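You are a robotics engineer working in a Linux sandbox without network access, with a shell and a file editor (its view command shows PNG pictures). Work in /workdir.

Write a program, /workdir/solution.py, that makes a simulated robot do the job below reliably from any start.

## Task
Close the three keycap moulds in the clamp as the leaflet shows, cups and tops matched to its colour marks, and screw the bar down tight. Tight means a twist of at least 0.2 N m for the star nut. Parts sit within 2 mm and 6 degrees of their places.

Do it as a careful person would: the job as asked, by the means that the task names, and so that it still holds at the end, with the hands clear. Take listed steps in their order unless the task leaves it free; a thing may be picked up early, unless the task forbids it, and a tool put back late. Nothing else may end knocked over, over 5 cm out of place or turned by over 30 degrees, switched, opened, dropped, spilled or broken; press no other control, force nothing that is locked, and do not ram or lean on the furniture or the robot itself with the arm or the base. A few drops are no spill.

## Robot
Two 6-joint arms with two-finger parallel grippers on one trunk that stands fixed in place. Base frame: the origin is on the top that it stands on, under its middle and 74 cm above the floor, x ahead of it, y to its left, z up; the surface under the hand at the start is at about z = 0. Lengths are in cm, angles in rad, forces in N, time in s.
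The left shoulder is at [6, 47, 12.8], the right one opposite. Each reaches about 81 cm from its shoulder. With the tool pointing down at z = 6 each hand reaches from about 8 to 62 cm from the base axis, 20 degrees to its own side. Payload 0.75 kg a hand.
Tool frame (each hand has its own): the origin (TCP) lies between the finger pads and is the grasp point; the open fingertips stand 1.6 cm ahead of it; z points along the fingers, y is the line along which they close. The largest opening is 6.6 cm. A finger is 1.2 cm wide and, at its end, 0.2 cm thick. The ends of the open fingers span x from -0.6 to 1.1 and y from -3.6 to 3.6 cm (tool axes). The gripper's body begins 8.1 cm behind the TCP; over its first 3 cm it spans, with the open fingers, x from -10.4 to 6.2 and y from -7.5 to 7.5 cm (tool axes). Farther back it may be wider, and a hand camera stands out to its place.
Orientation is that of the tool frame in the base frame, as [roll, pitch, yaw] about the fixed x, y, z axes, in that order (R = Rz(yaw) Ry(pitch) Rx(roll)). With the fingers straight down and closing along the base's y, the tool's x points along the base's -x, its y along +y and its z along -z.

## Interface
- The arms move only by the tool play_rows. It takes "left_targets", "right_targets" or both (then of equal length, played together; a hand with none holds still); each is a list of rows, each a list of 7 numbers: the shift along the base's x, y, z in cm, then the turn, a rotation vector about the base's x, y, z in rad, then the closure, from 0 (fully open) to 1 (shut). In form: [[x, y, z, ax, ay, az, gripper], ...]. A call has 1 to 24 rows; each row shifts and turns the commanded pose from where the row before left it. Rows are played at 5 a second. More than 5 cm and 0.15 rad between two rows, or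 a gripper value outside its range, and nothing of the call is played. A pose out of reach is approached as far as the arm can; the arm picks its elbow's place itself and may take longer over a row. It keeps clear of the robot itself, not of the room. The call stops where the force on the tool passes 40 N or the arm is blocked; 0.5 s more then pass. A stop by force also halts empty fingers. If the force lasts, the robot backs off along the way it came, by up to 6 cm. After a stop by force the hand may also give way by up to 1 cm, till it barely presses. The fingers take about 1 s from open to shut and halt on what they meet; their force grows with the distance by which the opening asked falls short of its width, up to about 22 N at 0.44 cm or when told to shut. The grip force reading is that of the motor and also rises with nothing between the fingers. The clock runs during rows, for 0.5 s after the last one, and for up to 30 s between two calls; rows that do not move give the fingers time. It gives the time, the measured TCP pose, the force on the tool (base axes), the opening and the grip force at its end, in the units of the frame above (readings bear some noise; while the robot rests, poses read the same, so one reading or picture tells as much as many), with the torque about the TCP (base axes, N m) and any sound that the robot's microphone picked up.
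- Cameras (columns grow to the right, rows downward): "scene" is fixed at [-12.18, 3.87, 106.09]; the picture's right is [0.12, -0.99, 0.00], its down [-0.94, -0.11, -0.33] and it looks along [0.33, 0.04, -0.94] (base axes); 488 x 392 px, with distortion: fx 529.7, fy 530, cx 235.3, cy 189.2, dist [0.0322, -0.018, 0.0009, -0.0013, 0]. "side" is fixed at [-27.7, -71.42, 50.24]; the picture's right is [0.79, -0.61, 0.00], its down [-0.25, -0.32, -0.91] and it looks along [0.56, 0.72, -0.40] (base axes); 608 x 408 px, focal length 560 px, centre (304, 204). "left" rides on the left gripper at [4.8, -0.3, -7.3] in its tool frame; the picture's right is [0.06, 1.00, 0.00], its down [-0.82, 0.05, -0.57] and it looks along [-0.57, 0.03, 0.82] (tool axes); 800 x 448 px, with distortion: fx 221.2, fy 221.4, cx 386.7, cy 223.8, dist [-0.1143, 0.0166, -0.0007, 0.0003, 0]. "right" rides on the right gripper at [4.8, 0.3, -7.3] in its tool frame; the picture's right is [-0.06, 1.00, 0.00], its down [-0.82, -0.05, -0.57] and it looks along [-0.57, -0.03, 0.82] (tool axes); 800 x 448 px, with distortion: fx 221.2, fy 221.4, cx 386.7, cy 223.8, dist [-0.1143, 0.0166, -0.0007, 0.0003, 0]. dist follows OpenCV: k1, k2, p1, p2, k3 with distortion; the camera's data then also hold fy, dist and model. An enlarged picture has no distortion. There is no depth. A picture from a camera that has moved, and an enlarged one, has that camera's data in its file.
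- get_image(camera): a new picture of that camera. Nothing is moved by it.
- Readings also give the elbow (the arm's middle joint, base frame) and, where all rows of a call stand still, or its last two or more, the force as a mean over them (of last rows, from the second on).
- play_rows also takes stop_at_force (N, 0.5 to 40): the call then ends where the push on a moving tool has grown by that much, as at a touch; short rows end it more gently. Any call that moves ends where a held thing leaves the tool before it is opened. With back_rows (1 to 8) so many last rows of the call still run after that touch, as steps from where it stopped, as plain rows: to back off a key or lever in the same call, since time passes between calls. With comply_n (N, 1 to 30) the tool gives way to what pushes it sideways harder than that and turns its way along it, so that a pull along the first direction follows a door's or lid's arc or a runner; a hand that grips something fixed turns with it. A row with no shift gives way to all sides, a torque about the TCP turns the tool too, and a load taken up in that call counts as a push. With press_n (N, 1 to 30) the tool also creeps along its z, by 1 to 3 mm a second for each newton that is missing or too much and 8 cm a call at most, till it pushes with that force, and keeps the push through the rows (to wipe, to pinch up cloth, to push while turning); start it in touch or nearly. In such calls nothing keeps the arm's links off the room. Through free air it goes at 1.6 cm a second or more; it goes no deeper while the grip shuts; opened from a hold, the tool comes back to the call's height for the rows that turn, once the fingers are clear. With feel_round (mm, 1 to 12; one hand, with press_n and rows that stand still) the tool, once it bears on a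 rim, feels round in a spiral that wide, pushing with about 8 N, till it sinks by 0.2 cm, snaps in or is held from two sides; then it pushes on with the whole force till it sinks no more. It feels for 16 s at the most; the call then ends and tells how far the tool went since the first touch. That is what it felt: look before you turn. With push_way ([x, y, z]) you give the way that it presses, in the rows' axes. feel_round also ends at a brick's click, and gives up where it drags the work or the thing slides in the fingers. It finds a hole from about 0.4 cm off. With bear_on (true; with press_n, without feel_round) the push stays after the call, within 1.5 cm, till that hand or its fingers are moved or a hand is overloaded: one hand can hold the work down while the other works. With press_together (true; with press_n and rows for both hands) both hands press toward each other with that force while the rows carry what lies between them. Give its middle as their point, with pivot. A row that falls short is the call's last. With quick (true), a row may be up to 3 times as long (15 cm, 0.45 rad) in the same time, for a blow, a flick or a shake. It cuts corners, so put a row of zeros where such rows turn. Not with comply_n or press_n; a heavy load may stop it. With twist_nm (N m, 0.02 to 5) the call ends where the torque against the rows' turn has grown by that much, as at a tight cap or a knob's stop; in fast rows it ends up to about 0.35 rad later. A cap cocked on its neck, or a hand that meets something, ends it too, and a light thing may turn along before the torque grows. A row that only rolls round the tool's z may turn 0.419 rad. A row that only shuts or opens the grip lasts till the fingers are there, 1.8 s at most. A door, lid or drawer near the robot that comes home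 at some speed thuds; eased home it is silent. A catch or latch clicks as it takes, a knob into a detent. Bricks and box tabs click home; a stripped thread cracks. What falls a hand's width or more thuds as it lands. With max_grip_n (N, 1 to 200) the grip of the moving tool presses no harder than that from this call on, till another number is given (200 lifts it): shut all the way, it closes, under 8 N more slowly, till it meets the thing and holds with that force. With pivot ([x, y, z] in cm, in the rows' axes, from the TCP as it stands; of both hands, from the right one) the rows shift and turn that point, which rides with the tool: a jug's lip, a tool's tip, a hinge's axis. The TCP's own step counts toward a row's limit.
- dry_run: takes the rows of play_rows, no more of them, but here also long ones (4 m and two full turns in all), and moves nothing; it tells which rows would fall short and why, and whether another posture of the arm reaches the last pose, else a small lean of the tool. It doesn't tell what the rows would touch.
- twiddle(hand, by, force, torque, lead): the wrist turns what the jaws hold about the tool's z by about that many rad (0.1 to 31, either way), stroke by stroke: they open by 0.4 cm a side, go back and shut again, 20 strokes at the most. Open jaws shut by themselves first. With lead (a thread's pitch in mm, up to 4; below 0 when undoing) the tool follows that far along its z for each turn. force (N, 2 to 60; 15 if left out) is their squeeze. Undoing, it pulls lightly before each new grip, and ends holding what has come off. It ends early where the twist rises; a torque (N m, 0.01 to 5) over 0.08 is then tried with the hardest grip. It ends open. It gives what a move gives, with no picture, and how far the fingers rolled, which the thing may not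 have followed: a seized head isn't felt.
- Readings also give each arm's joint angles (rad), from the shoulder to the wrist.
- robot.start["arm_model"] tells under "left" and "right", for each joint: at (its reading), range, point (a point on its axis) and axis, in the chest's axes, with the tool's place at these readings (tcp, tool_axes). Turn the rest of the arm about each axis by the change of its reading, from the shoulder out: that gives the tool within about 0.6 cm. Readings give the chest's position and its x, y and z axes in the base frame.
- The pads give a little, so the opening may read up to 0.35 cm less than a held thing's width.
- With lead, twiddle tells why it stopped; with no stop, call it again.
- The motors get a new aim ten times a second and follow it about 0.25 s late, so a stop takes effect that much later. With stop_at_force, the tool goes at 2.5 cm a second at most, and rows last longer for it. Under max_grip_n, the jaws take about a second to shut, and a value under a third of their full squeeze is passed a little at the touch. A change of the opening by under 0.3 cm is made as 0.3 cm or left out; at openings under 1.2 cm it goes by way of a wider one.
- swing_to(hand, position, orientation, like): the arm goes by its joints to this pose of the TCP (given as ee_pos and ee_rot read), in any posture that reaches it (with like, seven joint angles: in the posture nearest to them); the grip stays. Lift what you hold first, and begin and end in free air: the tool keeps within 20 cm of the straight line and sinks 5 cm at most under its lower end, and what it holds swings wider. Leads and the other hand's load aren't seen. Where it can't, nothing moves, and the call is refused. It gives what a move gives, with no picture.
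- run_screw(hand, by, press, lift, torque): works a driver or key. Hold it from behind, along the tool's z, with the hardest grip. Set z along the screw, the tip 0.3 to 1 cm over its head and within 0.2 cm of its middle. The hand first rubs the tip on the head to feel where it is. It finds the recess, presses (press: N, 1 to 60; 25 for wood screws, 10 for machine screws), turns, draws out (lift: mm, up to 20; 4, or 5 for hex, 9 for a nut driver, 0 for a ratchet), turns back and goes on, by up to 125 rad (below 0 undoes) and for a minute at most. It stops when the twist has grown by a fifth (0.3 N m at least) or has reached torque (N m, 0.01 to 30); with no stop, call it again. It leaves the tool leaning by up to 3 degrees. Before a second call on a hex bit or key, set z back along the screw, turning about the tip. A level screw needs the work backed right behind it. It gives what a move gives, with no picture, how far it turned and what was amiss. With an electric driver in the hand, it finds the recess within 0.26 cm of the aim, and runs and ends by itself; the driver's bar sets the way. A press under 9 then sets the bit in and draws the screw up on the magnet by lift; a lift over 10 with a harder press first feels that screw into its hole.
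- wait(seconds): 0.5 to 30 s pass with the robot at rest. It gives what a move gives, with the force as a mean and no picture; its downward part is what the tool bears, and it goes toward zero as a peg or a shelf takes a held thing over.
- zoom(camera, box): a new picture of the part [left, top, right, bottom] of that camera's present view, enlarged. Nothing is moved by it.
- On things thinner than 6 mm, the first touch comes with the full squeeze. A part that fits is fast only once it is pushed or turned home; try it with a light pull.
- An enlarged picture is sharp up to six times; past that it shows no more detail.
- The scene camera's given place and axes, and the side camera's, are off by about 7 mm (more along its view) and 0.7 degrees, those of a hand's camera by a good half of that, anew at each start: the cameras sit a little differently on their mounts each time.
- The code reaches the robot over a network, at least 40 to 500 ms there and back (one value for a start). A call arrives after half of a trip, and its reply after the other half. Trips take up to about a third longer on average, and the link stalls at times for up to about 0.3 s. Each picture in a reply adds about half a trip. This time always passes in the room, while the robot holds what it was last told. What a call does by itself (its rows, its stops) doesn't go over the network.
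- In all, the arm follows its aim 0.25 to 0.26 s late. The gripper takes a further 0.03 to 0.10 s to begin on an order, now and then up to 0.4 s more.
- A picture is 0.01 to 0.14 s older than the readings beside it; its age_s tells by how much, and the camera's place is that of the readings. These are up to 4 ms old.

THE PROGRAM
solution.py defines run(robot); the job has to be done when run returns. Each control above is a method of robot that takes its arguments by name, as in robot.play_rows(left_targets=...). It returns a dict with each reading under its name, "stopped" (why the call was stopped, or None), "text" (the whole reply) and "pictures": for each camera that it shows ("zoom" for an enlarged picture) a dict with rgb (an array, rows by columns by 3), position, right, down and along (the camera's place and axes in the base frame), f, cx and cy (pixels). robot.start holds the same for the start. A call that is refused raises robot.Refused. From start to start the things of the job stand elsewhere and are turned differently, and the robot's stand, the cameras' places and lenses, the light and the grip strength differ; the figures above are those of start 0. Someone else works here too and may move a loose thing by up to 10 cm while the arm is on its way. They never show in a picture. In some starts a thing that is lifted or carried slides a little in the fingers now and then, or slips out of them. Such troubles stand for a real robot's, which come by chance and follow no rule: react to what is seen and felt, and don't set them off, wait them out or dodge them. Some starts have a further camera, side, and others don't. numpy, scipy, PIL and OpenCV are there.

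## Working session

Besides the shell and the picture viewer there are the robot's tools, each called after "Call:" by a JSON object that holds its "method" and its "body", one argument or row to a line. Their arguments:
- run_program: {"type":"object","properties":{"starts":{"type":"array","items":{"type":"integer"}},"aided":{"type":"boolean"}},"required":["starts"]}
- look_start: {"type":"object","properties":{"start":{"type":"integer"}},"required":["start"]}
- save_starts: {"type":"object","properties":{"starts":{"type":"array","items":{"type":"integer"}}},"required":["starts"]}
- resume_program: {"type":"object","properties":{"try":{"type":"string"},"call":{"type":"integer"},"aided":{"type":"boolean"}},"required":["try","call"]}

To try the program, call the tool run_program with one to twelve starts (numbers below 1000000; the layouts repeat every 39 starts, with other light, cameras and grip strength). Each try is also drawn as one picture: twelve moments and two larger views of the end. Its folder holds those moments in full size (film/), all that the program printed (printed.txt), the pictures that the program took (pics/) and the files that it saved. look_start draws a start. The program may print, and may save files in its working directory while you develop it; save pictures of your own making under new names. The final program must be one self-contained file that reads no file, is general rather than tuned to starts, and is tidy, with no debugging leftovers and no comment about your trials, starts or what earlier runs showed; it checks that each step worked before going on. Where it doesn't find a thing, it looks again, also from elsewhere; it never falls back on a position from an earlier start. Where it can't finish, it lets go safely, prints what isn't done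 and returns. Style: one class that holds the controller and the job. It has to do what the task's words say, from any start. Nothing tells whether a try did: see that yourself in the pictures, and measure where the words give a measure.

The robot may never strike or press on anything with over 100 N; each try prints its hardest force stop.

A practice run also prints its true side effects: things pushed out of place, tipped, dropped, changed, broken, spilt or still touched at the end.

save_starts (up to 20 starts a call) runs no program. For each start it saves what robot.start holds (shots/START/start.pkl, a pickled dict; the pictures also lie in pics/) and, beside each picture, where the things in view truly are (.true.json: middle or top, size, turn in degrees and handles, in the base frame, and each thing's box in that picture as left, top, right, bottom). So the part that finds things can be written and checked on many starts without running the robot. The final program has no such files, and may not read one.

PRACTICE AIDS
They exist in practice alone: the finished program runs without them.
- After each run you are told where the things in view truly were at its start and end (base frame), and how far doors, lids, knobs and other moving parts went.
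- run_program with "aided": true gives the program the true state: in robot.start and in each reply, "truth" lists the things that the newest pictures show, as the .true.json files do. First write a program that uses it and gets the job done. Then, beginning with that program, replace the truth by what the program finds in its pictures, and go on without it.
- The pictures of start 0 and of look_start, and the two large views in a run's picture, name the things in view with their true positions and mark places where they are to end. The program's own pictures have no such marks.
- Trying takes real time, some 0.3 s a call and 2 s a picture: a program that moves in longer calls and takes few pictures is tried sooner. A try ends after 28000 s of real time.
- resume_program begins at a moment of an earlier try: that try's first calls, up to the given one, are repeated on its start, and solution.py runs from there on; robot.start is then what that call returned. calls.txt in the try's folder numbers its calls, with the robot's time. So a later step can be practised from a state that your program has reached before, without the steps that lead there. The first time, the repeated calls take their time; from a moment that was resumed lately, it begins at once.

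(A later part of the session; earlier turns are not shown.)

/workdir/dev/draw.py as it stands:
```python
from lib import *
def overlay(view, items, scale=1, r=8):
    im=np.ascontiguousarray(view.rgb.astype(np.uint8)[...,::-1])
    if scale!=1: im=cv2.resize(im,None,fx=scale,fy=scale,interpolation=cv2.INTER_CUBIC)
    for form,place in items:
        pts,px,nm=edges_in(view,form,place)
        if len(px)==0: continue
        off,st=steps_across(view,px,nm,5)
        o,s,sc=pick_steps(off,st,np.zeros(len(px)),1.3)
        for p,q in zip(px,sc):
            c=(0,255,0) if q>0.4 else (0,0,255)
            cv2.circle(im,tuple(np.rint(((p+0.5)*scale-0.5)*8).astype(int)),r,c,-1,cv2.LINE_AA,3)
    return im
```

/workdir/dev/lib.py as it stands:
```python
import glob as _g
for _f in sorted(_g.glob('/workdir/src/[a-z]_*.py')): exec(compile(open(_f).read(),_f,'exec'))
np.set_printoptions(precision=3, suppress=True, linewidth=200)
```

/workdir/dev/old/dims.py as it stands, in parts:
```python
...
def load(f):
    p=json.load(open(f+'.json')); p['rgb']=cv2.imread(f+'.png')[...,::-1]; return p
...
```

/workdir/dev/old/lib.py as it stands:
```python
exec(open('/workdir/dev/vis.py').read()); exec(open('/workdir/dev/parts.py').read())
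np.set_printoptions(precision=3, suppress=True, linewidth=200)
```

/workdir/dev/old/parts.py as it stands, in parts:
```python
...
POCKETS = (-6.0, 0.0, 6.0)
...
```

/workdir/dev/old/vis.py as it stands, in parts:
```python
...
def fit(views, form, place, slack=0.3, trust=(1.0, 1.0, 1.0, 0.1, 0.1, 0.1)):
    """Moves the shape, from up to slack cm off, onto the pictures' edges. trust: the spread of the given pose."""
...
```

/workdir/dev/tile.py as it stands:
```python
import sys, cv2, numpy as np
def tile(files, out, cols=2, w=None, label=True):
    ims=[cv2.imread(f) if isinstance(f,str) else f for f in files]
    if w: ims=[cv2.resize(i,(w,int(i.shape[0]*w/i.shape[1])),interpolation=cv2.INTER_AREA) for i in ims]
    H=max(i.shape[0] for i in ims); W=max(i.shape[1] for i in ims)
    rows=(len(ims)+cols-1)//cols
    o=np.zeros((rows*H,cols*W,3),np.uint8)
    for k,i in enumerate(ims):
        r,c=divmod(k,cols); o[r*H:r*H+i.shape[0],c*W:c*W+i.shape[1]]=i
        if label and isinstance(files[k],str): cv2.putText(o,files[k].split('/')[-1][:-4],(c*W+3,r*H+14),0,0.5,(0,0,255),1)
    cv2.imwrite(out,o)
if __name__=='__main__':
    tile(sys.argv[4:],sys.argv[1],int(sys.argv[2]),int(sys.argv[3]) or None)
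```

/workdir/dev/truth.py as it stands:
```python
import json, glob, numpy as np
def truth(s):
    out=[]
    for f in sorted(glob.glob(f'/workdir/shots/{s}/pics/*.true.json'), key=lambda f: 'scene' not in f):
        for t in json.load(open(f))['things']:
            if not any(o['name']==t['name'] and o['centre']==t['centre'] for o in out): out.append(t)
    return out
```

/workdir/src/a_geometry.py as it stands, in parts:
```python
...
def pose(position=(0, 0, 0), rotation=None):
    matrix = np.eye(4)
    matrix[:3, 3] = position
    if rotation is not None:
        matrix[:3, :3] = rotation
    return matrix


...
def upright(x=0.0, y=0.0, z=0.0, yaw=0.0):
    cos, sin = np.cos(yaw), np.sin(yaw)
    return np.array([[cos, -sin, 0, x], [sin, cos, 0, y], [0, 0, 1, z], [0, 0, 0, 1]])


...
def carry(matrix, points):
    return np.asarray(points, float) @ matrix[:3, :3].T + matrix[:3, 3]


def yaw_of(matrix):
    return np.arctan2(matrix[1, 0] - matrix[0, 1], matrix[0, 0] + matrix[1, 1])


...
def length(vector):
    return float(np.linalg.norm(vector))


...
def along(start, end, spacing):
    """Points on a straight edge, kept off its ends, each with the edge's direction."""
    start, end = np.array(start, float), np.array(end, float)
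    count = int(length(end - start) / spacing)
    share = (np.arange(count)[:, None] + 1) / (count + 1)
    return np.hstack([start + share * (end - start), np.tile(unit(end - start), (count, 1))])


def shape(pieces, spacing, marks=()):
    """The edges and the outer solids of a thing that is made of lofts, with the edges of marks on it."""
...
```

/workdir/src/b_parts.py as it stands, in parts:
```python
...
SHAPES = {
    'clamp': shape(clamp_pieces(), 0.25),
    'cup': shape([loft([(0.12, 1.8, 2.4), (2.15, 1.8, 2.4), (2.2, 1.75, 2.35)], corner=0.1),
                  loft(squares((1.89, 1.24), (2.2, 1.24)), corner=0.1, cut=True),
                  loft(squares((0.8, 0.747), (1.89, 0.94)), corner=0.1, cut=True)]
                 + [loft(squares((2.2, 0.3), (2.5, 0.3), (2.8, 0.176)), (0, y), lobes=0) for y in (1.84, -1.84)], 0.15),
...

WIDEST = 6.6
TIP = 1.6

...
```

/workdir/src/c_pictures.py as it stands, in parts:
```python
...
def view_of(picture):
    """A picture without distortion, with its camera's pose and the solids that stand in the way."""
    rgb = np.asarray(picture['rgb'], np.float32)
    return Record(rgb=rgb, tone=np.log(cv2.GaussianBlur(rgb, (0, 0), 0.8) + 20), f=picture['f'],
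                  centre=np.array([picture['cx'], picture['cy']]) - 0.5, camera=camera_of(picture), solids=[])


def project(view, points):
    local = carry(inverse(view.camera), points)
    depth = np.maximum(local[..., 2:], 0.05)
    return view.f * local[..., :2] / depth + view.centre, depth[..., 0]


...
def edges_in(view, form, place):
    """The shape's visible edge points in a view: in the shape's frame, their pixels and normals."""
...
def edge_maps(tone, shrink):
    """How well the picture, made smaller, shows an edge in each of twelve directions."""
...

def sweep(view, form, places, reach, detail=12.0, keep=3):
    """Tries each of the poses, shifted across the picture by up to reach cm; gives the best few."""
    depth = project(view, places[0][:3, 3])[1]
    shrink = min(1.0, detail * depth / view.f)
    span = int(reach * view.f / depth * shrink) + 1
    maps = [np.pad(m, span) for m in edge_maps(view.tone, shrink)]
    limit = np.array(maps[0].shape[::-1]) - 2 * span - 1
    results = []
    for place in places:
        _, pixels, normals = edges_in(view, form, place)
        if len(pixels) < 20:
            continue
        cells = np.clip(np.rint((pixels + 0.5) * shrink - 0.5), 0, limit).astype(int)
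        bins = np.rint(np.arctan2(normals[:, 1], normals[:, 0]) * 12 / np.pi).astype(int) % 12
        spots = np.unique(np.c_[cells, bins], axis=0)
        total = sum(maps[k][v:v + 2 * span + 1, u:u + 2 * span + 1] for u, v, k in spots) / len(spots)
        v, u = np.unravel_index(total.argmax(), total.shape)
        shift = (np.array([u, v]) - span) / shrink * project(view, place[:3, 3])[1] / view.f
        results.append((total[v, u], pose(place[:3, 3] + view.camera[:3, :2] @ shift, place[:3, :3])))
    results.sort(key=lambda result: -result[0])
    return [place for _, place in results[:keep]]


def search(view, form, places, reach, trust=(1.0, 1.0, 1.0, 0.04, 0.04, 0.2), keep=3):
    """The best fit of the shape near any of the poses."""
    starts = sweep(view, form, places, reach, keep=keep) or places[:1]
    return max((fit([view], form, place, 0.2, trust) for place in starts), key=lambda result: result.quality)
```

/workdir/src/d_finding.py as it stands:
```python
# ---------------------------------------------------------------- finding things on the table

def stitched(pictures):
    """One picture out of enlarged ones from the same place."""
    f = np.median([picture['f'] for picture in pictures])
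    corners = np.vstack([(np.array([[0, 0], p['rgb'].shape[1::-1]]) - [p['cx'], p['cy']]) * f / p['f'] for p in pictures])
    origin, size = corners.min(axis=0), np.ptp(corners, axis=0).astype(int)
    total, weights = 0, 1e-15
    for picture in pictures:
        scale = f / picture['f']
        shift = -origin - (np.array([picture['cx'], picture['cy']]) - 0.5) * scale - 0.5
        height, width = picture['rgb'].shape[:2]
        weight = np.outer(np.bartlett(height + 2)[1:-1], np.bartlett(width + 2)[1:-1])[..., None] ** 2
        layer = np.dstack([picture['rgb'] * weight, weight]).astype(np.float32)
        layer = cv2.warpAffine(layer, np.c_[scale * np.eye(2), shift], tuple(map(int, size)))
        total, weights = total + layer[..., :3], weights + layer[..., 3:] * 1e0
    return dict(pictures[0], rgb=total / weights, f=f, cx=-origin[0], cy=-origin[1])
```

View /workdir/dev/t.png

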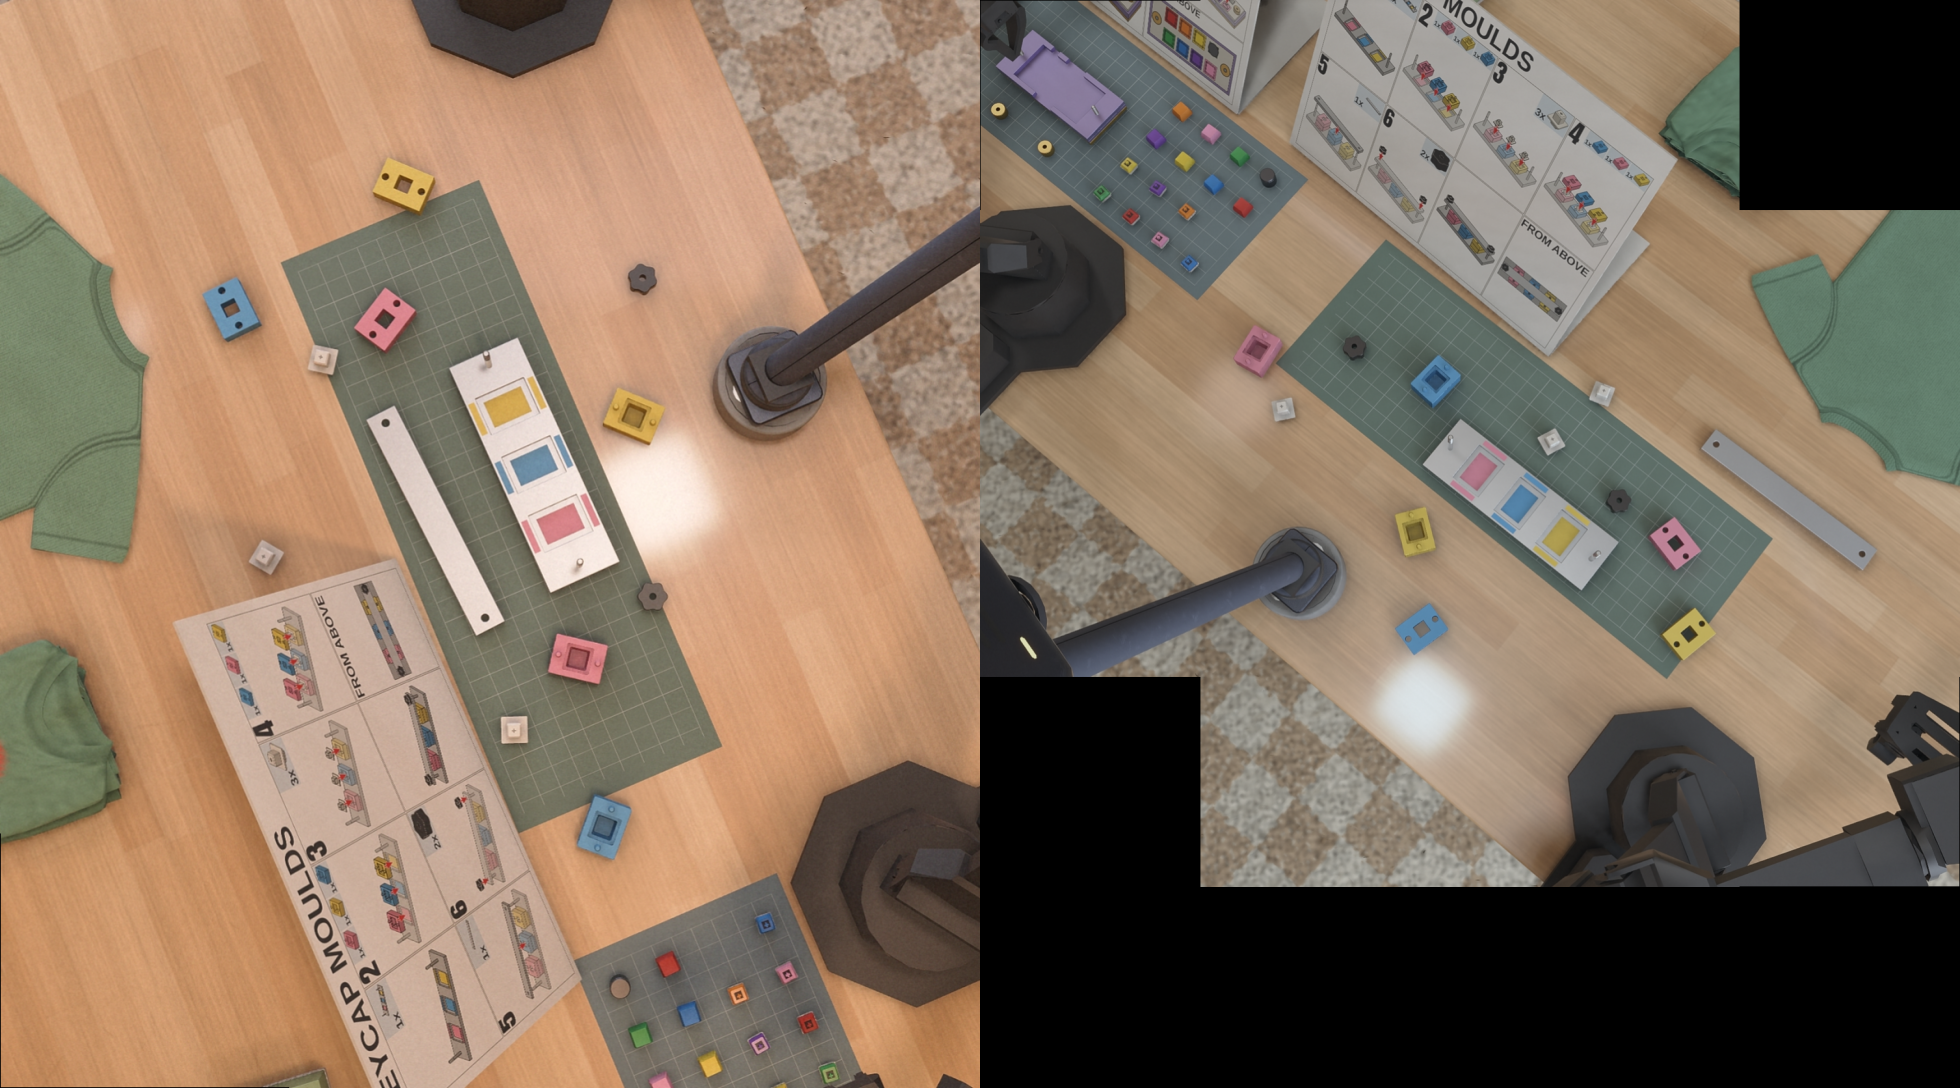

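```bash
cd /workdir/dev; python3 - <<'E'
from lib import *
from tile import tile
from truth import truth
import pickle, collections
names=collections.defaultdict(list)
for s in range(39):
    for t in truth(s): names[t['name']].append((s,t))
for n,l in list(names.items())[7:]:
    c=np.array([t['centre'] for s,t in l]); print(n,len(l),c.min(0),c.max(0),l[0][1].get('size'))
for s in range(39):
    T=truth(s); lf=[t for t in T if t['name']=='mould leaflet']
    if not lf: continue
    lf=lf[0]
    o=[(t['name'],t['centre'][:2],t['yaw']) for t in T if 'leaflet' in t['name'] and t is not lf]
    P=[t['centre'][:2] for t in T if t['name'] in('mould cup','mould top','stem core','star nut') and t['centre'][1]>36]
    if P or o: print(s,lf['centre'][:2],lf['yaw'],o,P)
ims=[]
for s in (35,20,33):
    L=pickle.load(open(f'../runs/012_start{s}/log.pkl','rb'))
    v=view_of(stitched([e['pic'] for e in L if e['tag']=='tile']))
    lf=[t for t in truth(s) if t['name']=='mould leaflet'][0]
    P=upright(*lf['centre'][:2],0,np.radians(lf['yaw']))
    a,b=np.meshgrid(np.arange(-25,25,1/12),np.arange(32,-3,-1/12))
    X=carry(P,np.dstack([a,-9.65+b*np.sin(np.radians(27)),b*np.cos(np.radians(27))]))
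    ims.append(cv2.remap(v.rgb,project(v,X)[0].astype(np.float32),None,1).astype(np.uint8)[...,::-1])
tile(ims,'t2.png',3)
E
```

```text
green t-shirt 8 [ 69.6 -30.    0.2] [ 69.7 -20.    0.2] None
volume knob 30 [34.2 35.1  0.8] [34.2 55.1  0.8] [1.9, 1.9, 1.6]
pad keycap 27 [29.4 35.1  0.6] [34.2 55.1  0.6] [1.8, 1.8, 1.2]
folded green t-shirt 2 [71.4 13.6  1. ] [71.7 14.5  3. ] [16.3, 17.8, 2.0]
6 [47.4, 34.4] -88.0 [] [[25.2, 46.7]]
11 [45.2, 27.3] -93.0 [] [[26.6, 39.1]]
14 [49.1, 31.9] -86.0 [] [[24.7, 42.8]]
15 [49.7, 16.2] -95.0 [] [[32.1, 36.5]]
16 [49.0, 28.0] -94.0 [] [[17.3, 37.4], [27.5, 44.6]]
18 [47.6, 26.5] -87.0 [] [[17.3, 41.0]]
21 [48.4, 18.2] -93.0 [] [[31.4, 38.0]]
22 [49.2, 26.5] -92.0 [] [[22.0, 40.1]]
23 [48.5, 30.5] -92.0 [] [[32.0, 44.6]]
28 [47.7, 32.3] -90.0 [] [[29.5, 44.1]]
30 [48.0, 25.3] -95.0 [] [[31.6, 38.3]]
32 [50.4, 25.4] -90.0 [] [[27.0, 40.3]]
36 [52.3, 25.9] -88.0 [] [[34.4, 36.5]]
38 [51.7, 16.4] -82.0 [] [[35.8, 36.9]]Traceback (most recent call last):
  File "<stdin>", line 21, in <module>
IndexError: list index out of range
```

View /workdir/dev/t2.png

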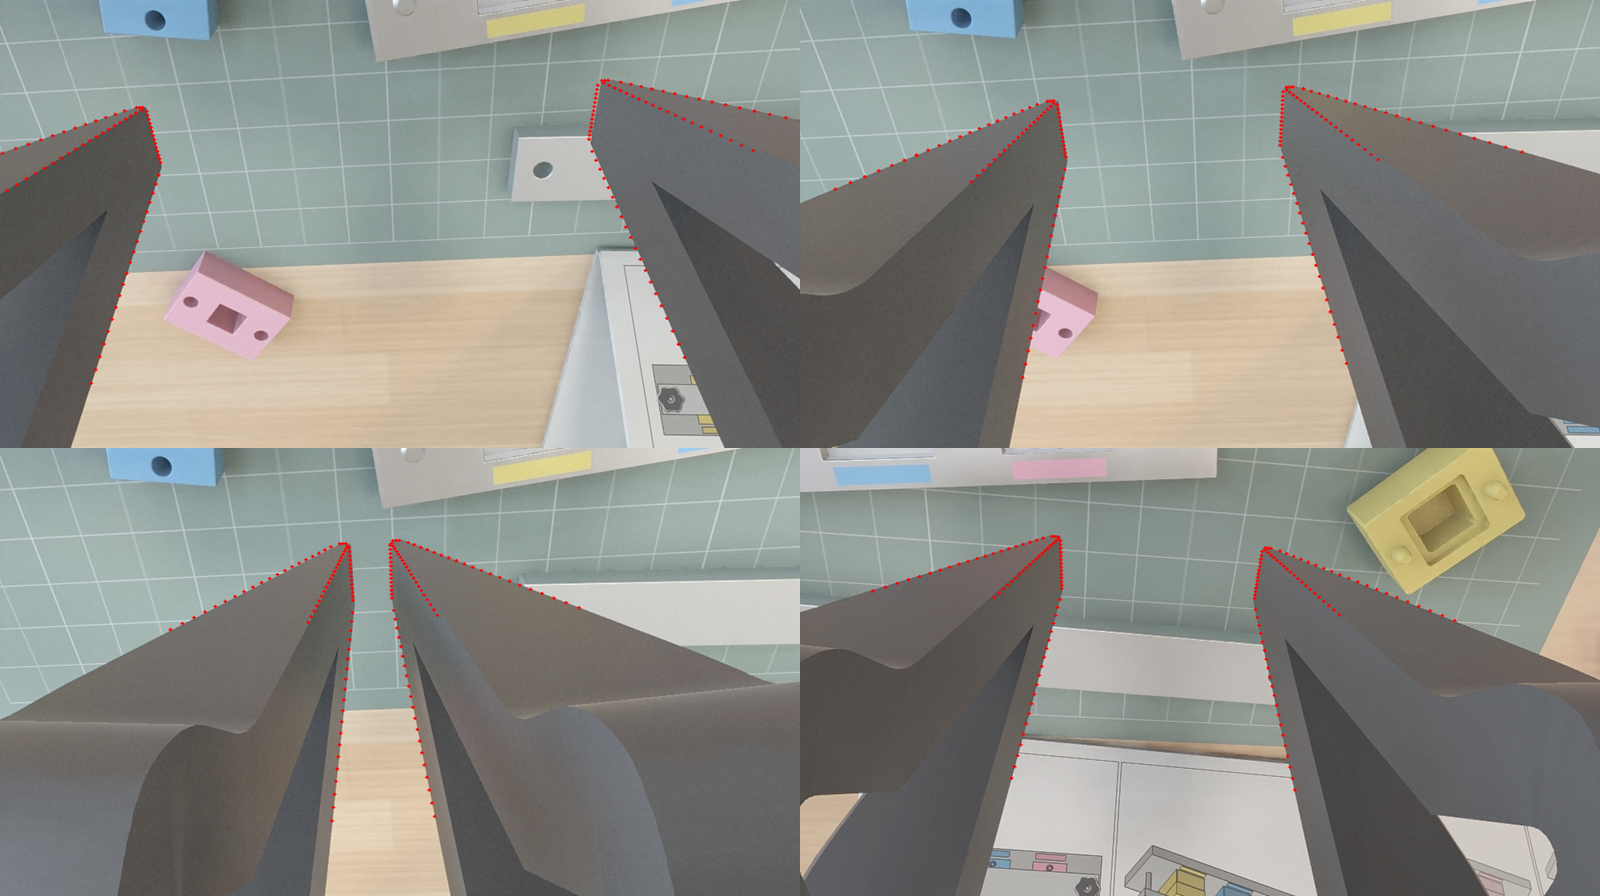

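```bash
cd /workdir/dev; python3 - <<'E'
from lib import *
from tile import tile
from truth import truth
import pickle, collections
ims=[]
for s in (1,7,9,20,22,25,33,35):
    lf=[t for t in truth(s) if t['name']=='mould leaflet']
    if not lf or len(ims)>=3 or s in(1,9): continue
    lf=lf[0]
    L=pickle.load(open(f'../runs/012_start{s}/log.pkl','rb'))
    v=view_of(stitched([e['pic'] for e in L if e['tag']=='tile']))
    P=upright(*lf['centre'][:2],0,np.radians(lf['yaw']))
    a,b=np.meshgrid(np.arange(-25,25,1/10),np.arange(32,-3,-1/10))
    X=carry(P,np.dstack([a,-9.65+b*np.sin(np.radians(27)),b*np.cos(np.radians(27))]))
    ims.append(cv2.remap(v.rgb,project(v,X)[0].astype(np.float32),None,1).astype(np.uint8)[...,::-1])
tile(ims,'t2.png',3); print('ok')
E
```

```text
ok
```

View /workdir/dev/t2.png

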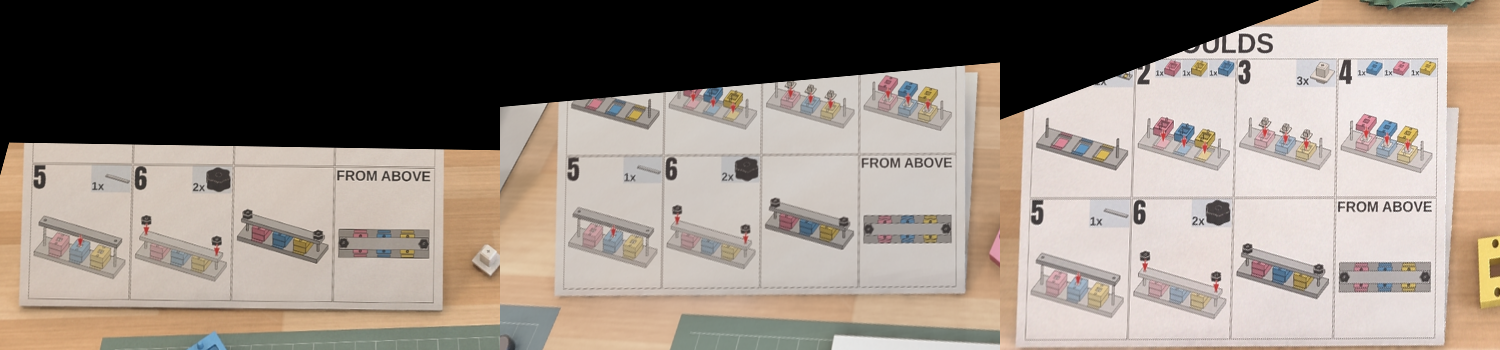

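```bash
cd /workdir; python3 - <<'E'
import re
s=open('src/b_parts.py').read()
s=s.replace('''WIDEST = 6.6
''','''
def kind(name, period, face, patch, count):
    """period: the turn after which it looks the same; face: the height of its main face; patch: a spot of its colour."""
    return Record(name=name, form=SHAPES[name], period=period, face=face, patch=patch, count=count)


KINDS = {each.name: each for each in (
    kind('clamp', np.pi, 1.2, (3.0, 0, 1.2), 1), kind('cup', np.pi, 2.2, (1.5, 1.8, 2.2), 3),
    kind('core', np.pi / 2, 1.0, (0.37, 0.37, 2.3), 3), kind('top', np.pi, 1.6, (1.3, 1.4, 1.6), 3),
    kind('bar', np.pi, 1.0, (5.0, 0.7, 1.0), 1), kind('nut', np.pi / 3, 1.3, (0.6, 0.6, 1.3), 2))}


def on_leaflet(across, up):
    """A point on the face of the leaflet, which leans back from the middle of its foot."""
    return across, 0.454 * up, 0.891 * up


LEAFLET = shape([], 0, [along(on_leaflet(-21, up), on_leaflet(21, up), 0.8) for up in (0, 13.8)]
                + [along(on_leaflet(x, 0), on_leaflet(x, 14), 0.5) for x in (-21, -10.1, 0, 10.1, 21)])

WIDEST = 6.6
''')
open('src/b_parts.py','w').write(s)
E
cat >> src/d_finding.py <<'E'


def spots_of(view, sort, area, number):
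    """The likeliest upright poses of a sort of thing in an area (x from, x to, y from, y to) of the table."""
    radius = np.abs(sort.form.edges[:, :2]).max()
    detail = 3.0 if radius > 5 else 6.0
    span = int(1.5 * radius * detail)
    x, y = (np.arange(2 * int(low * detail) - 2 * span, 2 * int(high * detail) + 2 * span) / (2 * detail)
            for low, high in (area[:2], area[2:]))
    grid = np.dstack([*np.meshgrid(x, y), np.full((len(y), len(x)), sort.face)])
    pixels = project(view, grid)[0].astype(np.float32)
    maps = edge_maps(cv2.remap(view.tone, pixels, None, cv2.INTER_LINEAR, borderMode=cv2.BORDER_REPLICATE), 0.5)
    edges = sort.form.edges[(abs(sort.form.edges[:, 2] - sort.face) < 0.01) & (abs(sort.form.edges[:, 5]) < 0.1)]
    height, width = np.array(maps[0].shape) - 2 * span
    best, yaws = np.zeros((2, height, width), np.float32)
    for yaw in np.arange(0, sort.period, 1.4 / (radius * detail)):
        cells = np.rint(carry(upright(yaw=yaw), edges[:, :3])[:, :2] * detail).astype(int) + span
        bins = np.rint((np.arctan2(edges[:, 4], edges[:, 3]) + yaw) * 12 / np.pi + 6).astype(int) % 12
        marks = np.unique(np.c_[cells, bins], axis=0)
        total = sum(maps[k][v:v + height, u:u + width] for u, v, k in marks) / len(marks)
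        yaws[total > best] = yaw
        best = np.maximum(best, total)
    places = []
    for _ in range(number):
        v, u = np.unravel_index(best.argmax(), best.shape)
        places.append((best[v,u],upright(x[2 * (u + span)] + 0.25 / detail, y[2 * (v + span)] + 0.25 / detail, 0, yaws[v, u])))
        cv2.circle(best, (int(u), int(v)), int(2.2 * detail), 0, -1)
    return places


def colour_at(view, points):
    """The brightness and the two tints, all as logarithms, of the view at these points."""
    pixels = project(view, points)[0].astype(np.float32)
    tones = cv2.remap(view.tone, pixels[None], None, cv2.INTER_LINEAR, borderMode=cv2.BORDER_REPLICATE)[0]
    red, green, blue = np.median(tones, axis=0)
    return np.array([(red + green + blue) / 3, red - green, blue - green])


def colour_of(view, sort, place):
    x, y, z = sort.patch
    return colour_at(view, carry(place, list(product((x, -x), (y, -y), [z]))))
E
cat > dev/t_spot.py <<'E'
from lib import *
from truth import truth
import pickle,time,sys
NM={'clamp':'mould clamp','cup':'mould cup','core':'stem core','top':'mould top','bar':'pressure bar','nut':'star nut'}
for s in map(int,sys.argv[1:]):
    L=pickle.load(open(f'../runs/012_start{s}/log.pkl','rb'))
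    v=view_of(stitched([e['pic'] for e in L if e['tag']=='tile'])); T=truth(s); off=np.zeros(2)
    for k,sort in KINDS.items():
        t=time.time(); P=spots_of(v,sort,(0,56,-52,52),3 if sort.count==1 else 9); t1=time.time()-t
        tr=np.array([t['centre'][:2] for t in T if t['name']==NM[k]]); out=[]
        for sc,p in P:
            r=fit([v],sort.form,p,0.3,(1,1,0.5,.02,.02,.2))
            if k=='clamp' and not out: off=r.place[:2,3]-tr[0]
            d=np.linalg.norm(tr+off-r.place[:2,3],axis=1).min()
            out.append(f"{'*' if d<2 else ''}{sc:.2f}/{r.quality:.2f}")
        print(s,k,f'{t1:.1f}s',' '.join(out),off if k=='clamp' else '')
E
cd dev; python3 t_spot.py 17 35 22 20
```

```text
17 clamp 0.6s *0.58/0.86 0.43/0.43 0.40/0.40 [-0.992  0.326]
17 cup 0.5s *0.55/0.86 *0.53/0.85 *0.53/0.84 0.50/0.60 0.48/0.60 0.42/0.40 0.41/0.60 0.40/0.29 0.37/0.46 
17 core 0.1s *0.56/0.84 0.52/0.54 0.52/0.56 0.51/0.45 0.49/0.35 *0.46/0.85 *0.45/0.83 0.44/0.28 0.44/0.56 
17 top 0.4s *0.65/0.85 *0.63/0.91 *0.56/0.92 0.56/0.90 0.51/0.82 0.50/0.84 0.37/0.47 0.37/0.39 0.36/0.41 
17 bar 0.3s *0.70/0.97 *0.56/0.71 0.55/0.72 
17 nut 0.1s *0.50/0.87 *0.47/0.83 0.37/0.47 0.36/0.40 0.35/0.60 0.35/0.46 0.35/0.54 0.35/0.35 0.35/0.43 
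35 clamp 0.6s *0.53/0.79 0.40/0.35 0.40/0.35 [0.231 0.711]
35 cup 0.4s *0.54/0.80 0.52/0.60 0.45/0.56 0.43/0.60 *0.43/0.82 *0.42/0.75 0.37/0.39 0.36/0.35 0.31/0.46 
35 core 0.1s *0.57/0.82 0.54/0.57 0.50/0.51 0.50/0.39 0.48/0.54 0.48/0.35 *0.47/0.77 0.46/0.37 0.45/0.36 
35 top 0.4s *0.68/0.91 *0.62/0.81 *0.56/0.94 0.49/0.69 0.39/0.77 0.37/0.65 0.32/0.44 0.32/0.45 0.31/0.48 
35 bar 0.3s *0.52/0.77 0.47/0.27 0.46/0.35 
35 nut 0.1s *0.41/0.86 0.40/0.53 *0.39/0.85 0.38/0.43 0.37/0.43 0.37/0.41 0.35/0.47 0.35/0.60 0.34/0.60 
22 clamp 0.6s *0.46/0.74 0.40/0.26 0.38/0.25 [0.235 1.668]
22 cup 0.4s *0.51/0.82 0.48/0.57 *0.48/0.83 0.47/0.56 *0.45/0.80 0.42/0.60 0.38/0.39 0.38/0.37 0.35/0.46 
22 core 0.1s *0.54/0.80 0.51/0.46 0.48/0.57 0.48/0.56 0.47/0.57 *0.44/0.75 0.44/0.58 0.41/0.41 0.40/0.56 
22 top 0.4s *0.65/0.91 *0.63/0.87 *0.57/0.92 0.48/0.64 0.43/0.66 0.42/0.63 0.41/0.37 0.41/0.42 0.36/0.45 
22 bar 0.3s *0.63/0.89 0.52/0.47 *0.51/0.75 
22 nut 0.1s *0.54/0.86 *0.51/0.88 0.41/0.53 0.36/0.53 0.34/0.56 0.34/0.64 0.34/0.56 0.34/0.53 0.33/0.58 
20 clamp 0.6s *0.49/0.74 0.39/0.22 0.38/0.23 [1.502 1.182]
20 cup 0.4s *0.55/0.81 *0.54/0.78 *0.52/0.80 0.50/0.58 0.40/0.58 0.40/0.57 0.35/0.35 0.34/0.34 0.34/0.37 
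20 core 0.1s 0.52/0.53 0.52/0.52 0.49/0.37 0.47/0.35 0.46/0.52 0.46/0.59 0.44/0.34 *0.42/0.79 0.42/0.55 
20 top 0.4s *0.63/0.93 *0.55/0.90 *0.54/0.84 0.53/0.65 0.53/0.74 0.52/0.71 0.38/0.32 0.31/0.37 0.31/0.40 
20 bar 0.3s *0.66/0.83 *0.51/0.43 0.50/0.66 
20 nut 0.1s *0.52/0.80 0.52/0.65 *0.48/0.87 0.36/0.44 0.35/0.42 0.34/0.48 0.33/0.55 0.33/0.51 0.33/0.50 
```

```bash
cd /workdir; python3 - <<'E'
s=open('src/d_finding.py').read()
s=s.replace("places.append((best[v,u],upright(x[2 * (u + span)] + 0.25 / detail, y[2 * (v + span)] + 0.25 / detail, 0, yaws[v, u])))","places.append(upright(x[2 * (u + span)] + 0.25 / detail, y[2 * (v + span)] + 0.25 / detail, 0, yaws[v, u]))")
s+='''

def found_in(view, sort, area):
    """The fits of a sort of thing in an area of the table, the best first."""
    spots = spots_of(view, sort, area, {'core': 30, 'clamp': 3, 'bar': 6}.get(sort.name, 14))
    fits = [fit([view], sort.form, spot, 0.3, (1, 1, 0.5, 0.025, 0.025, 0.2)) for spot in spots]
    return sorted((each for each in fits if each.quality > 0.6), key=lambda each: -each.quality)


def leaflet_in(view):
    """The leaflet that stands behind the work, facing the robot."""
    places = [upright(x, y, 0, yaw) for x in (42, 34, 50) for y in range(-24, 49, 12)
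              for yaw in np.radians(np.arange(-114, -65, 3))]
    starts = sweep(view, LEAFLET, places, 7, detail=2.0, keep=5, least=120)
    fits = [fit([view], LEAFLET, place, 0.8, (2, 2, 0.5, 0.02, 0.02, 0.1)) for place in starts]
    return max(fits, key=lambda each: each.quality, default=None)
'''
open('src/d_finding.py','w').write(s)
s=open('src/c_pictures.py').read()
s=s.replace("detail=12.0, keep=3):","detail=12.0, keep=3, least=20):").replace("if len(pixels) < 20:","if len(pixels) < least:")
open('src/c_pictures.py','w').write(s)
E
cat > dev/t_spot.py <<'E'
from lib import *
from truth import truth
import pickle,time,sys,collections
NM={'clamp':'mould clamp','cup':'mould cup','core':'stem core','top':'mould top','bar':'pressure bar','nut':'star nut'}
for s in map(int,sys.argv[1:]):
    L=pickle.load(open(f'../runs/012_start{s}/log.pkl','rb'))
    v=view_of(stitched([e['pic'] for e in L if e['tag']=='tile'])); T=truth(s); off=np.zeros(2)
    t=time.time(); lf=leaflet_in(v); tl=[t for t in T if t['name']=='mould leaflet']
    print(s,'leaflet',lf.place[:2,3].round(1),round(np.degrees(yaw_of(lf.place))),round(lf.quality,2),[(carry(upright(*t['centre'][:2],0,np.radians(t['yaw'])),(0,-9.65,0))[:2].round(1),t['yaw']) for t in tl],round(time.time()-t,1))
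    line=''
    for k,sort in KINDS.items():
        F=found_in(v,sort,(0,56,-52,52))
        tr=np.array([t['centre'][:2] for t in T if t['name']==NM[k]]); good=[];bad=[]
        for r in F:
            if k=='clamp' and not good: off=r.place[:2,3]-tr[0]; line+=' marks '+' '.join(str(colour_at(v,carry(r.place,[(x+a,b,.62) for a in(-.6,.6) for b in(-1,0,1)]))[1:].round(2)) for x in POCKETS)
            d=np.linalg.norm(tr+off-r.place[:2,3],axis=1).min()
            (good if d<2.5 else bad).append(r)
        line+=f"\n  {k} {len(good)}/{sort.count} "+' '.join(f"{r.quality:.2f}{colour_of(v,sort,r.place).round(1) if k in('core','nut') else ''}" for r in good)+' | '+' '.join(f"{r.quality:.2f}{colour_of(v,sort,r.place).round(1) if k in('core','nut') else ''}" for r in bad[:2])
    print(line.replace('\n  ',' ; '))
E
cd dev; python3 t_spot.py 1 7 9 17 20 > /tmp/a & python3 t_spot.py 22 25 30 33 35 > /tmp/b; wait; cat /tmp/a /tmp/b
```

```text
1 leaflet [41.  33.2] -89 0.82 [(array([40.8, 32.3]), -90.0)] 0.5
 marks [0.35 0.09] [-0.41  0.2 ] [ 0.08 -0.62] ; clamp 1/1 0.74 |  ; cup 3/3 0.84 0.83 0.81 | 0.60 ; core 3/3 0.85[ 5.4  0.  -0. ] 0.80[ 5.4 -0.  -0. ] 0.78[ 5.3  0.  -0. ] |  ; top 3/3 0.92 0.91 0.90 | 0.72 0.71 ; bar 2/1 0.87 0.66 |  ; nut 2/2 0.84[ 4.4  0.  -0.1] 0.84[ 4.5  0.  -0. ] | 
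7 leaflet [38.2 11.5] -90 0.76 [] 0.5
 marks [ 0.09 -0.47] [-0.32  0.19] [0.31 0.08] ; clamp 1/1 0.82 |  ; cup 3/3 0.86 0.85 0.83 | 0.62 ; core 3/3 0.78[ 5.5 -0.  -0. ] 0.77[ 5.5 -0.  -0. ] 0.74[ 5.5 -0.  -0. ] |  ; top 3/3 0.92 0.92 0.91 | 0.77 0.77 ; bar 1/1 0.90 | 0.72 0.68 ; nut 2/2 0.90[ 4.7  0.1 -0.1] 0.86[ 4.7  0.  -0. ] | 
9 leaflet [38.3 14. ] -88 0.82 [(array([39.1, 14.8]), -89.0)] 0.4
 marks [ 0.08 -0.52] [-0.38  0.21] [0.32 0.1 ] ; clamp 1/1 0.80 |  ; cup 3/3 0.79 0.79 0.78 |  ; core 3/3 0.85[ 5.5 -0.  -0. ] 0.80[ 5.5 -0.  -0. ] 0.80[ 5.5 -0.  -0. ] | 0.64[4.8 0.3 0. ] ; top 3/3 0.93 0.91 0.89 | 0.68 0.63 ; bar 1/1 0.81 |  ; nut 2/2 0.81[ 4.5  0.  -0. ] 0.80[4.5 0.  0. ] | 0.65[ 4.4  0.1 -0. ] 0.64[ 4.7  0.1 -0.7]
17 leaflet [36.9 22.8] -90 0.71 [(array([37.6, 22.3]), -89.0)] 0.4
 marks [ 0.21 -0.61] [-0.22  0.13] [0.44 0.03] ; clamp 1/1 0.86 |  ; cup 3/3 0.86 0.85 0.84 | 0.61 0.60 ; core 3/3 0.85[ 5.3  0.1 -0.1] 0.84[ 5.4  0.1 -0.1] 0.83[ 5.4  0.1 -0.1] |  ; top 3/3 0.92 0.91 0.86 | 0.90 0.84 ; bar 3/1 0.97 0.72 0.71 | 0.62 ; nut 2/2 0.87[ 4.7  0.1 -0. ] 0.83[ 4.8  0.1 -0.1] | 0.60[4.7 0.6 0. ]
20 leaflet [43.3 10.3] -87 0.75 [] 0.5
 marks [ 0.12 -0.61] [-0.35  0.17] [0.36 0.08] ; clamp 1/1 0.74 |  ; cup 3/3 0.81 0.81 0.78 |  ; core 2/3 0.78[ 5.5  0.  -0. ] 0.78[ 5.5  0.  -0. ] |  ; top 3/3 0.93 0.90 0.84 | 0.74 0.71 ; bar 2/1 0.83 0.66 | 0.61 ; nut 2/2 0.87[ 4.7  0.1 -0. ] 0.80[ 4.4  0.1 -0. ] | 0.65[ 4.3  0.1 -0. ]
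22 leaflet [40.  28.6] -93 0.76 [(array([39.6, 26.8]), -92.0)] 0.4
 marks [ 0.13 -0.56] [-0.31  0.17] [0.38 0.07] ; clamp 1/1 0.74 |  ; cup 3/3 0.83 0.82 0.80 | 0.60 ; core 2/3 0.80[ 5.5  0.  -0. ] 0.75[ 5.5  0.  -0. ] |  ; top 3/3 0.92 0.91 0.87 | 0.66 0.65 ; bar 3/1 0.89 0.75 0.72 |  ; nut 2/2 0.88[ 4.5  0.1 -0. ] 0.86[ 4.5  0.1 -0.1] | 0.64[ 5.3  0.1 -0.1] 0.61[ 5.4  0.  -0.1]
25 leaflet [40.8 21.2] -88 0.73 [(array([38.9, 21.5]), -88.0)] 0.5
 marks [ 0.1  -0.45] [-0.3   0.19] [0.32 0.08] ; clamp 1/1 0.82 |  ; cup 3/3 0.85 0.85 0.80 | 0.62 0.62 ; core 3/3 0.83[ 5.5  0.  -0. ] 0.81[ 5.5  0.  -0. ] 0.80[ 5.5  0.  -0. ] | 0.63[ 5.2  0.  -0. ] ; top 3/3 0.92 0.91 0.84 | 0.79 0.72 ; bar 1/1 0.75 |  ; nut 2/2 0.88[ 4.9  0.  -0. ] 0.82[ 4.9  0.1 -0.1] | 0.63[ 5.4  0.  -0. ] 0.62[ 5.3  0.  -0. ]
30 leaflet [37.6 26.5] -94 0.59 [(array([38.4, 26.1]), -95.0)] 0.4
 marks [ 0.09 -0.56] [-0.38  0.22] [0.34 0.11] ; clamp 1/1 0.82 |  ; cup 3/3 0.84 0.77 0.77 | 0.60 ; core 3/3 0.80[ 5.5  0.  -0. ] 0.76[ 5.4  0.  -0. ] 0.63[ 5.2  0.  -0.1] |  ; top 3/3 0.88 0.84 0.83 | 0.70 0.69 ; bar 2/1 0.86 0.64 | 0.66 ; nut 2/2 0.84[4.6 0.  0. ] 0.83[4.5 0.  0. ] | 
33 leaflet [38.4 21.3] -90 0.72 [(array([39.4, 19.4]), -90.0)] 0.5
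 marks [0.34 0.13] [-0.32  0.23] [ 0.12 -0.51] ; clamp 1/1 0.79 |  ; cup 3/3 0.81 0.80 0.79 | 0.60 ; core 3/3 0.79[5.6 0.  0. ] 0.78[ 5.6  0.  -0. ] 0.77[5.6 0.  0. ] |  ; top 3/3 0.90 0.87 0.80 | 0.75 0.68 ; bar 1/1 0.73 |  ; nut 2/2 0.81[ 4.7  0.1 -0. ] 0.81[ 4.8  0.1 -0. ] | 0.64[5.1 0.3 0.1] 0.61[ 5.1  0.1 -0.3]
35 leaflet [39.5 16.2] -93 0.7 [(array([38.8, 15.3]), -92.0)] 0.5
 marks [ 0.1  -0.57] [-0.38  0.22] [0.35 0.12] ; clamp 1/1 0.79 |  ; cup 3/3 0.82 0.80 0.75 | 0.61 0.60 ; core 3/3 0.82[ 5.3  0.  -0. ] 0.77[ 5.3  0.  -0. ] 0.77[ 5.3  0.  -0. ] |  ; top 3/3 0.94 0.91 0.81 | 0.77 0.69 ; bar 1/1 0.77 |  ; nut 2/2 0.86[ 4.4  0.  -0. ] 0.85[ 4.4  0.  -0. ] | 
```

```bash
cd /workdir/dev; python3 - <<'E'
from lib import *
from truth import truth
from draw import overlay
from tile import tile
import pickle
ims=[]
for s,off in ((20,(1.5,1.2)),(22,(.2,1.7)),(30,(0,0))):
    L=pickle.load(open(f'../runs/012_start{s}/log.pkl','rb'))
    v=view_of(stitched([e['pic'] for e in L if e['tag']=='tile']))
    P=spots_of(v,KINDS['core'],(0,56,-52,52),200)
    for t in truth(s):
        if t['name']=='stem core':
            c=np.array(t['centre'][:2])+off; i=[i for i,p in enumerate(P) if length(p[:2,3]-c)<1.6][:1]
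            print(s,t['centre'],i); u,w=project(v,np.r_[c,1])[0].astype(int)
            ims.append(cv2.resize(v.rgb[w-45:w+45,u-45:u+45,::-1].astype(np.uint8),(200,200),interpolation=cv2.INTER_CUBIC))
tile(ims,'t2.png',9)
E
```

```text
20 [10.8, -20.5, 1.2] [14]
20 [6.0, -12.6, 1.2] [7]
20 [34.2, -37.2, 1.2] [16]
22 [27.0, -4.7, 1.2] [0]
22 [7.6, -0.4, 1.2] [5]
22 [43.6, 0.9, 1.2] [12]
30 [14.7, 21.5, 1.2] [3]
30 [11.3, -13.6, 1.2] [27]
30 [33.2, -27.0, 1.2] [19]
```

```bash
cd /workdir; python3 - <<'E'
s=open('src/d_finding.py').read()
a=s.index('def found_in'); b=s.index('def leaflet_in')
s=s[:a]+'''def turned_copies(sort, place, span):
    """The pose, turned about its own upright by up to span either way."""
    step = 0.25 / sort.radius
    count = int(min(span, sort.period / 2) / step + 0.5)
    return [place @ upright(yaw=step * k) for k in sorted(range(-count, count + 1), key=abs)]


def found_in(view, sort, area):
    """The fits of a sort of thing in an area of the table, the best first."""
    fits = []
    for spot in spots_of(view, sort, area, {'core': 36, 'clamp': 3, 'bar': 6}.get(sort.name, 14)):
        places = turned_copies(sort, spot, 1.0 if sort.name == 'core' else 0.0)
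        fits.append(search(view, sort.form, places, 1.0, (1, 1, 0.5, 0.025, 0.025, 0.2), keep=2))
    return sorted((each for each in fits if each.quality > 0.6), key=lambda each: -each.quality)


'''+s[b:]
s=s.replace('''    radius = np.abs(sort.form.edges[:, :2]).max()
    detail = 3.0 if radius > 5 else 6.0
    span = int(1.5 * radius * detail)
''','''    detail = 3.0 if sort.radius > 5 else 6.0
    span = int(sort.radius * detail) + 2
''').replace("1.4 / (radius * detail)","1.5 / (sort.radius * detail)")
open('src/d_finding.py','w').write(s)
s=open('src/b_parts.py').read()
s=s.replace("    return Record(name=name, form=SHAPES[name], period=period, face=face, patch=patch, count=count)",
"""    edges = SHAPES[name].edges
    return Record(name=name, form=SHAPES[name], period=period, face=face, patch=patch, count=count,
                  radius=np.hypot(edges[:, 0], edges[:, 1]).max(), height=edges[:, 2].max())""")
open('src/b_parts.py','w').write(s)
s=open('src/c_pictures.py').read()
a=s.index('def sweep'); b=s.index('def search')
s=s[:a]+'''def sweep(view, form, places, reach, detail=12.0, keep=3, least=20):
    """Tries each of the poses, shifted across the picture by up to reach cm; gives the best few."""
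    trials = [(place, *edges_in(view, form, place)[1:]) for place in places]
    trials = [trial for trial in trials if len(trial[1]) >= least]
    if not trials:
        return []
    scale = view.f / project(view, trials[0][0][:3, 3])[1]
    shrink = min(1.0, detail / scale)
    span = int(reach * scale * shrink) + 1
    pixels = np.vstack([trial[1] for trial in trials])
    low = np.maximum(pixels.min(axis=0) - (span + 4) / shrink, 0).astype(int)
    high = (pixels.max(axis=0) + (span + 4) / shrink).astype(int)
    maps = [np.pad(each, span) for each in edge_maps(view.tone[low[1]:high[1], low[0]:high[0]], shrink)]
    limit = np.array(maps[0].shape[::-1]) - 2 * span - 1
    results = []
    for place, pixels, normals in trials:
        cells = np.clip(np.rint((pixels - low + 0.5) * shrink - 0.5), 0, limit).astype(int)
        bins = np.rint(np.arctan2(normals[:, 1], normals[:, 0]) * 12 / np.pi).astype(int) % 12
        marks = np.unique(np.c_[cells, bins], axis=0)
        total = sum(maps[k][v:v + 2 * span + 1, u:u + 2 * span + 1] for u, v, k in marks) / len(marks)
        v, u = np.unravel_index(total.argmax(), total.shape)
        shift = (np.array([u, v]) - span) / shrink * project(view, place[:3, 3])[1] / view.f
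        results.append((total[v, u], pose(place[:3, 3] + view.camera[:3, :2] @ shift, place[:3, :3])))
    results.sort(key=lambda result: -result[0])
    return [place for _, place in results[:keep]]


'''+s[b:]
open('src/c_pictures.py','w').write(s)
E
cd dev; sed -i 's/\[ \]//' t_spot.py; (time python3 t_spot.py 1 7 9 17 20) > /tmp/a 2>&1 & python3 t_spot.py 22 25 30 33 35 > /tmp/b; wait; cat /tmp/a /tmp/b | grep -v leaflet | sed 's/\[[^]]*\]//g; s/marks//'
```

```text
     ; clamp 1/1 0.74 |  ; cup 3/3 0.84 0.83 0.81 | 0.60 ; core 3/3 0.85 0.80 0.78 | 0.61 ; top 3/3 0.92 0.91 0.90 | 0.72 0.71 ; bar 2/1 0.87 0.71 |  ; nut 2/2 0.84 0.84 | 0.63
     ; clamp 1/1 0.82 |  ; cup 3/3 0.86 0.85 0.83 | 0.63 ; core 3/3 0.77 0.77 0.74 | 0.63 ; top 3/3 0.92 0.92 0.91 | 0.77 0.77 ; bar 2/1 0.90 0.72 | 0.72 0.68 ; nut 2/2 0.90 0.86 | 
     ; clamp 1/1 0.80 |  ; cup 3/3 0.79 0.79 0.77 |  ; core 3/3 0.85 0.80 0.80 | 0.64 0.62 ; top 3/3 0.93 0.91 0.88 | 0.68 0.62 ; bar 1/1 0.81 |  ; nut 2/2 0.81 0.80 | 0.65 0.65
     ; clamp 1/1 0.86 |  ; cup 3/3 0.86 0.85 0.84 | 0.61 0.60 ; core 3/3 0.85 0.84 0.83 |  ; top 3/3 0.92 0.91 0.86 | 0.90 0.84 ; bar 3/1 0.97 0.79 0.75 |  ; nut 2/2 0.87 0.83 | 0.63
     ; clamp 1/1 0.74 |  ; cup 3/3 0.81 0.81 0.78 |  ; core 3/3 0.80 0.78 0.78 |  ; top 3/3 0.93 0.90 0.84 | 0.74 0.71 ; bar 3/1 0.83 0.66 0.66 |  ; nut 2/2 0.87 0.80 | 0.64

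real	0m31.658s
user	0m30.660s
sys	0m0.522s
     ; clamp 1/1 0.74 |  ; cup 3/3 0.83 0.82 0.80 | 0.60 ; core 3/3 0.80 0.77 0.76 | 0.63 0.63 ; top 3/3 0.92 0.91 0.87 | 0.67 0.65 ; bar 3/1 0.88 0.76 0.75 |  ; nut 2/2 0.88 0.86 | 0.65 0.64
     ; clamp 1/1 0.82 |  ; cup 3/3 0.85 0.85 0.80 | 0.62 0.62 ; core 3/3 0.83 0.81 0.80 | 0.63 ; top 3/3 0.92 0.91 0.84 | 0.79 0.72 ; bar 1/1 0.76 |  ; nut 2/2 0.88 0.82 | 0.61
     ; clamp 1/1 0.82 |  ; cup 3/3 0.84 0.77 0.76 | 0.60 ; core 3/3 0.82 0.81 0.76 |  ; top 3/3 0.88 0.84 0.83 | 0.70 0.69 ; bar 3/1 0.86 0.72 0.72 |  ; nut 2/2 0.84 0.83 | 
     ; clamp 1/1 0.79 |  ; cup 3/3 0.81 0.80 0.79 | 0.60 ; core 3/3 0.79 0.78 0.77 | 0.65 0.61 ; top 3/3 0.91 0.87 0.80 | 0.75 0.69 ; bar 1/1 0.73 |  ; nut 2/2 0.82 0.81 | 0.64
     ; clamp 1/1 0.79 |  ; cup 3/3 0.82 0.80 0.75 | 0.61 0.60 ; core 3/3 0.82 0.77 0.77 | 0.62 0.61 ; top 3/3 0.94 0.91 0.81 | 0.78 0.69 ; bar 1/1 0.77 |  ; nut 2/2 0.86 0.85 | 
```

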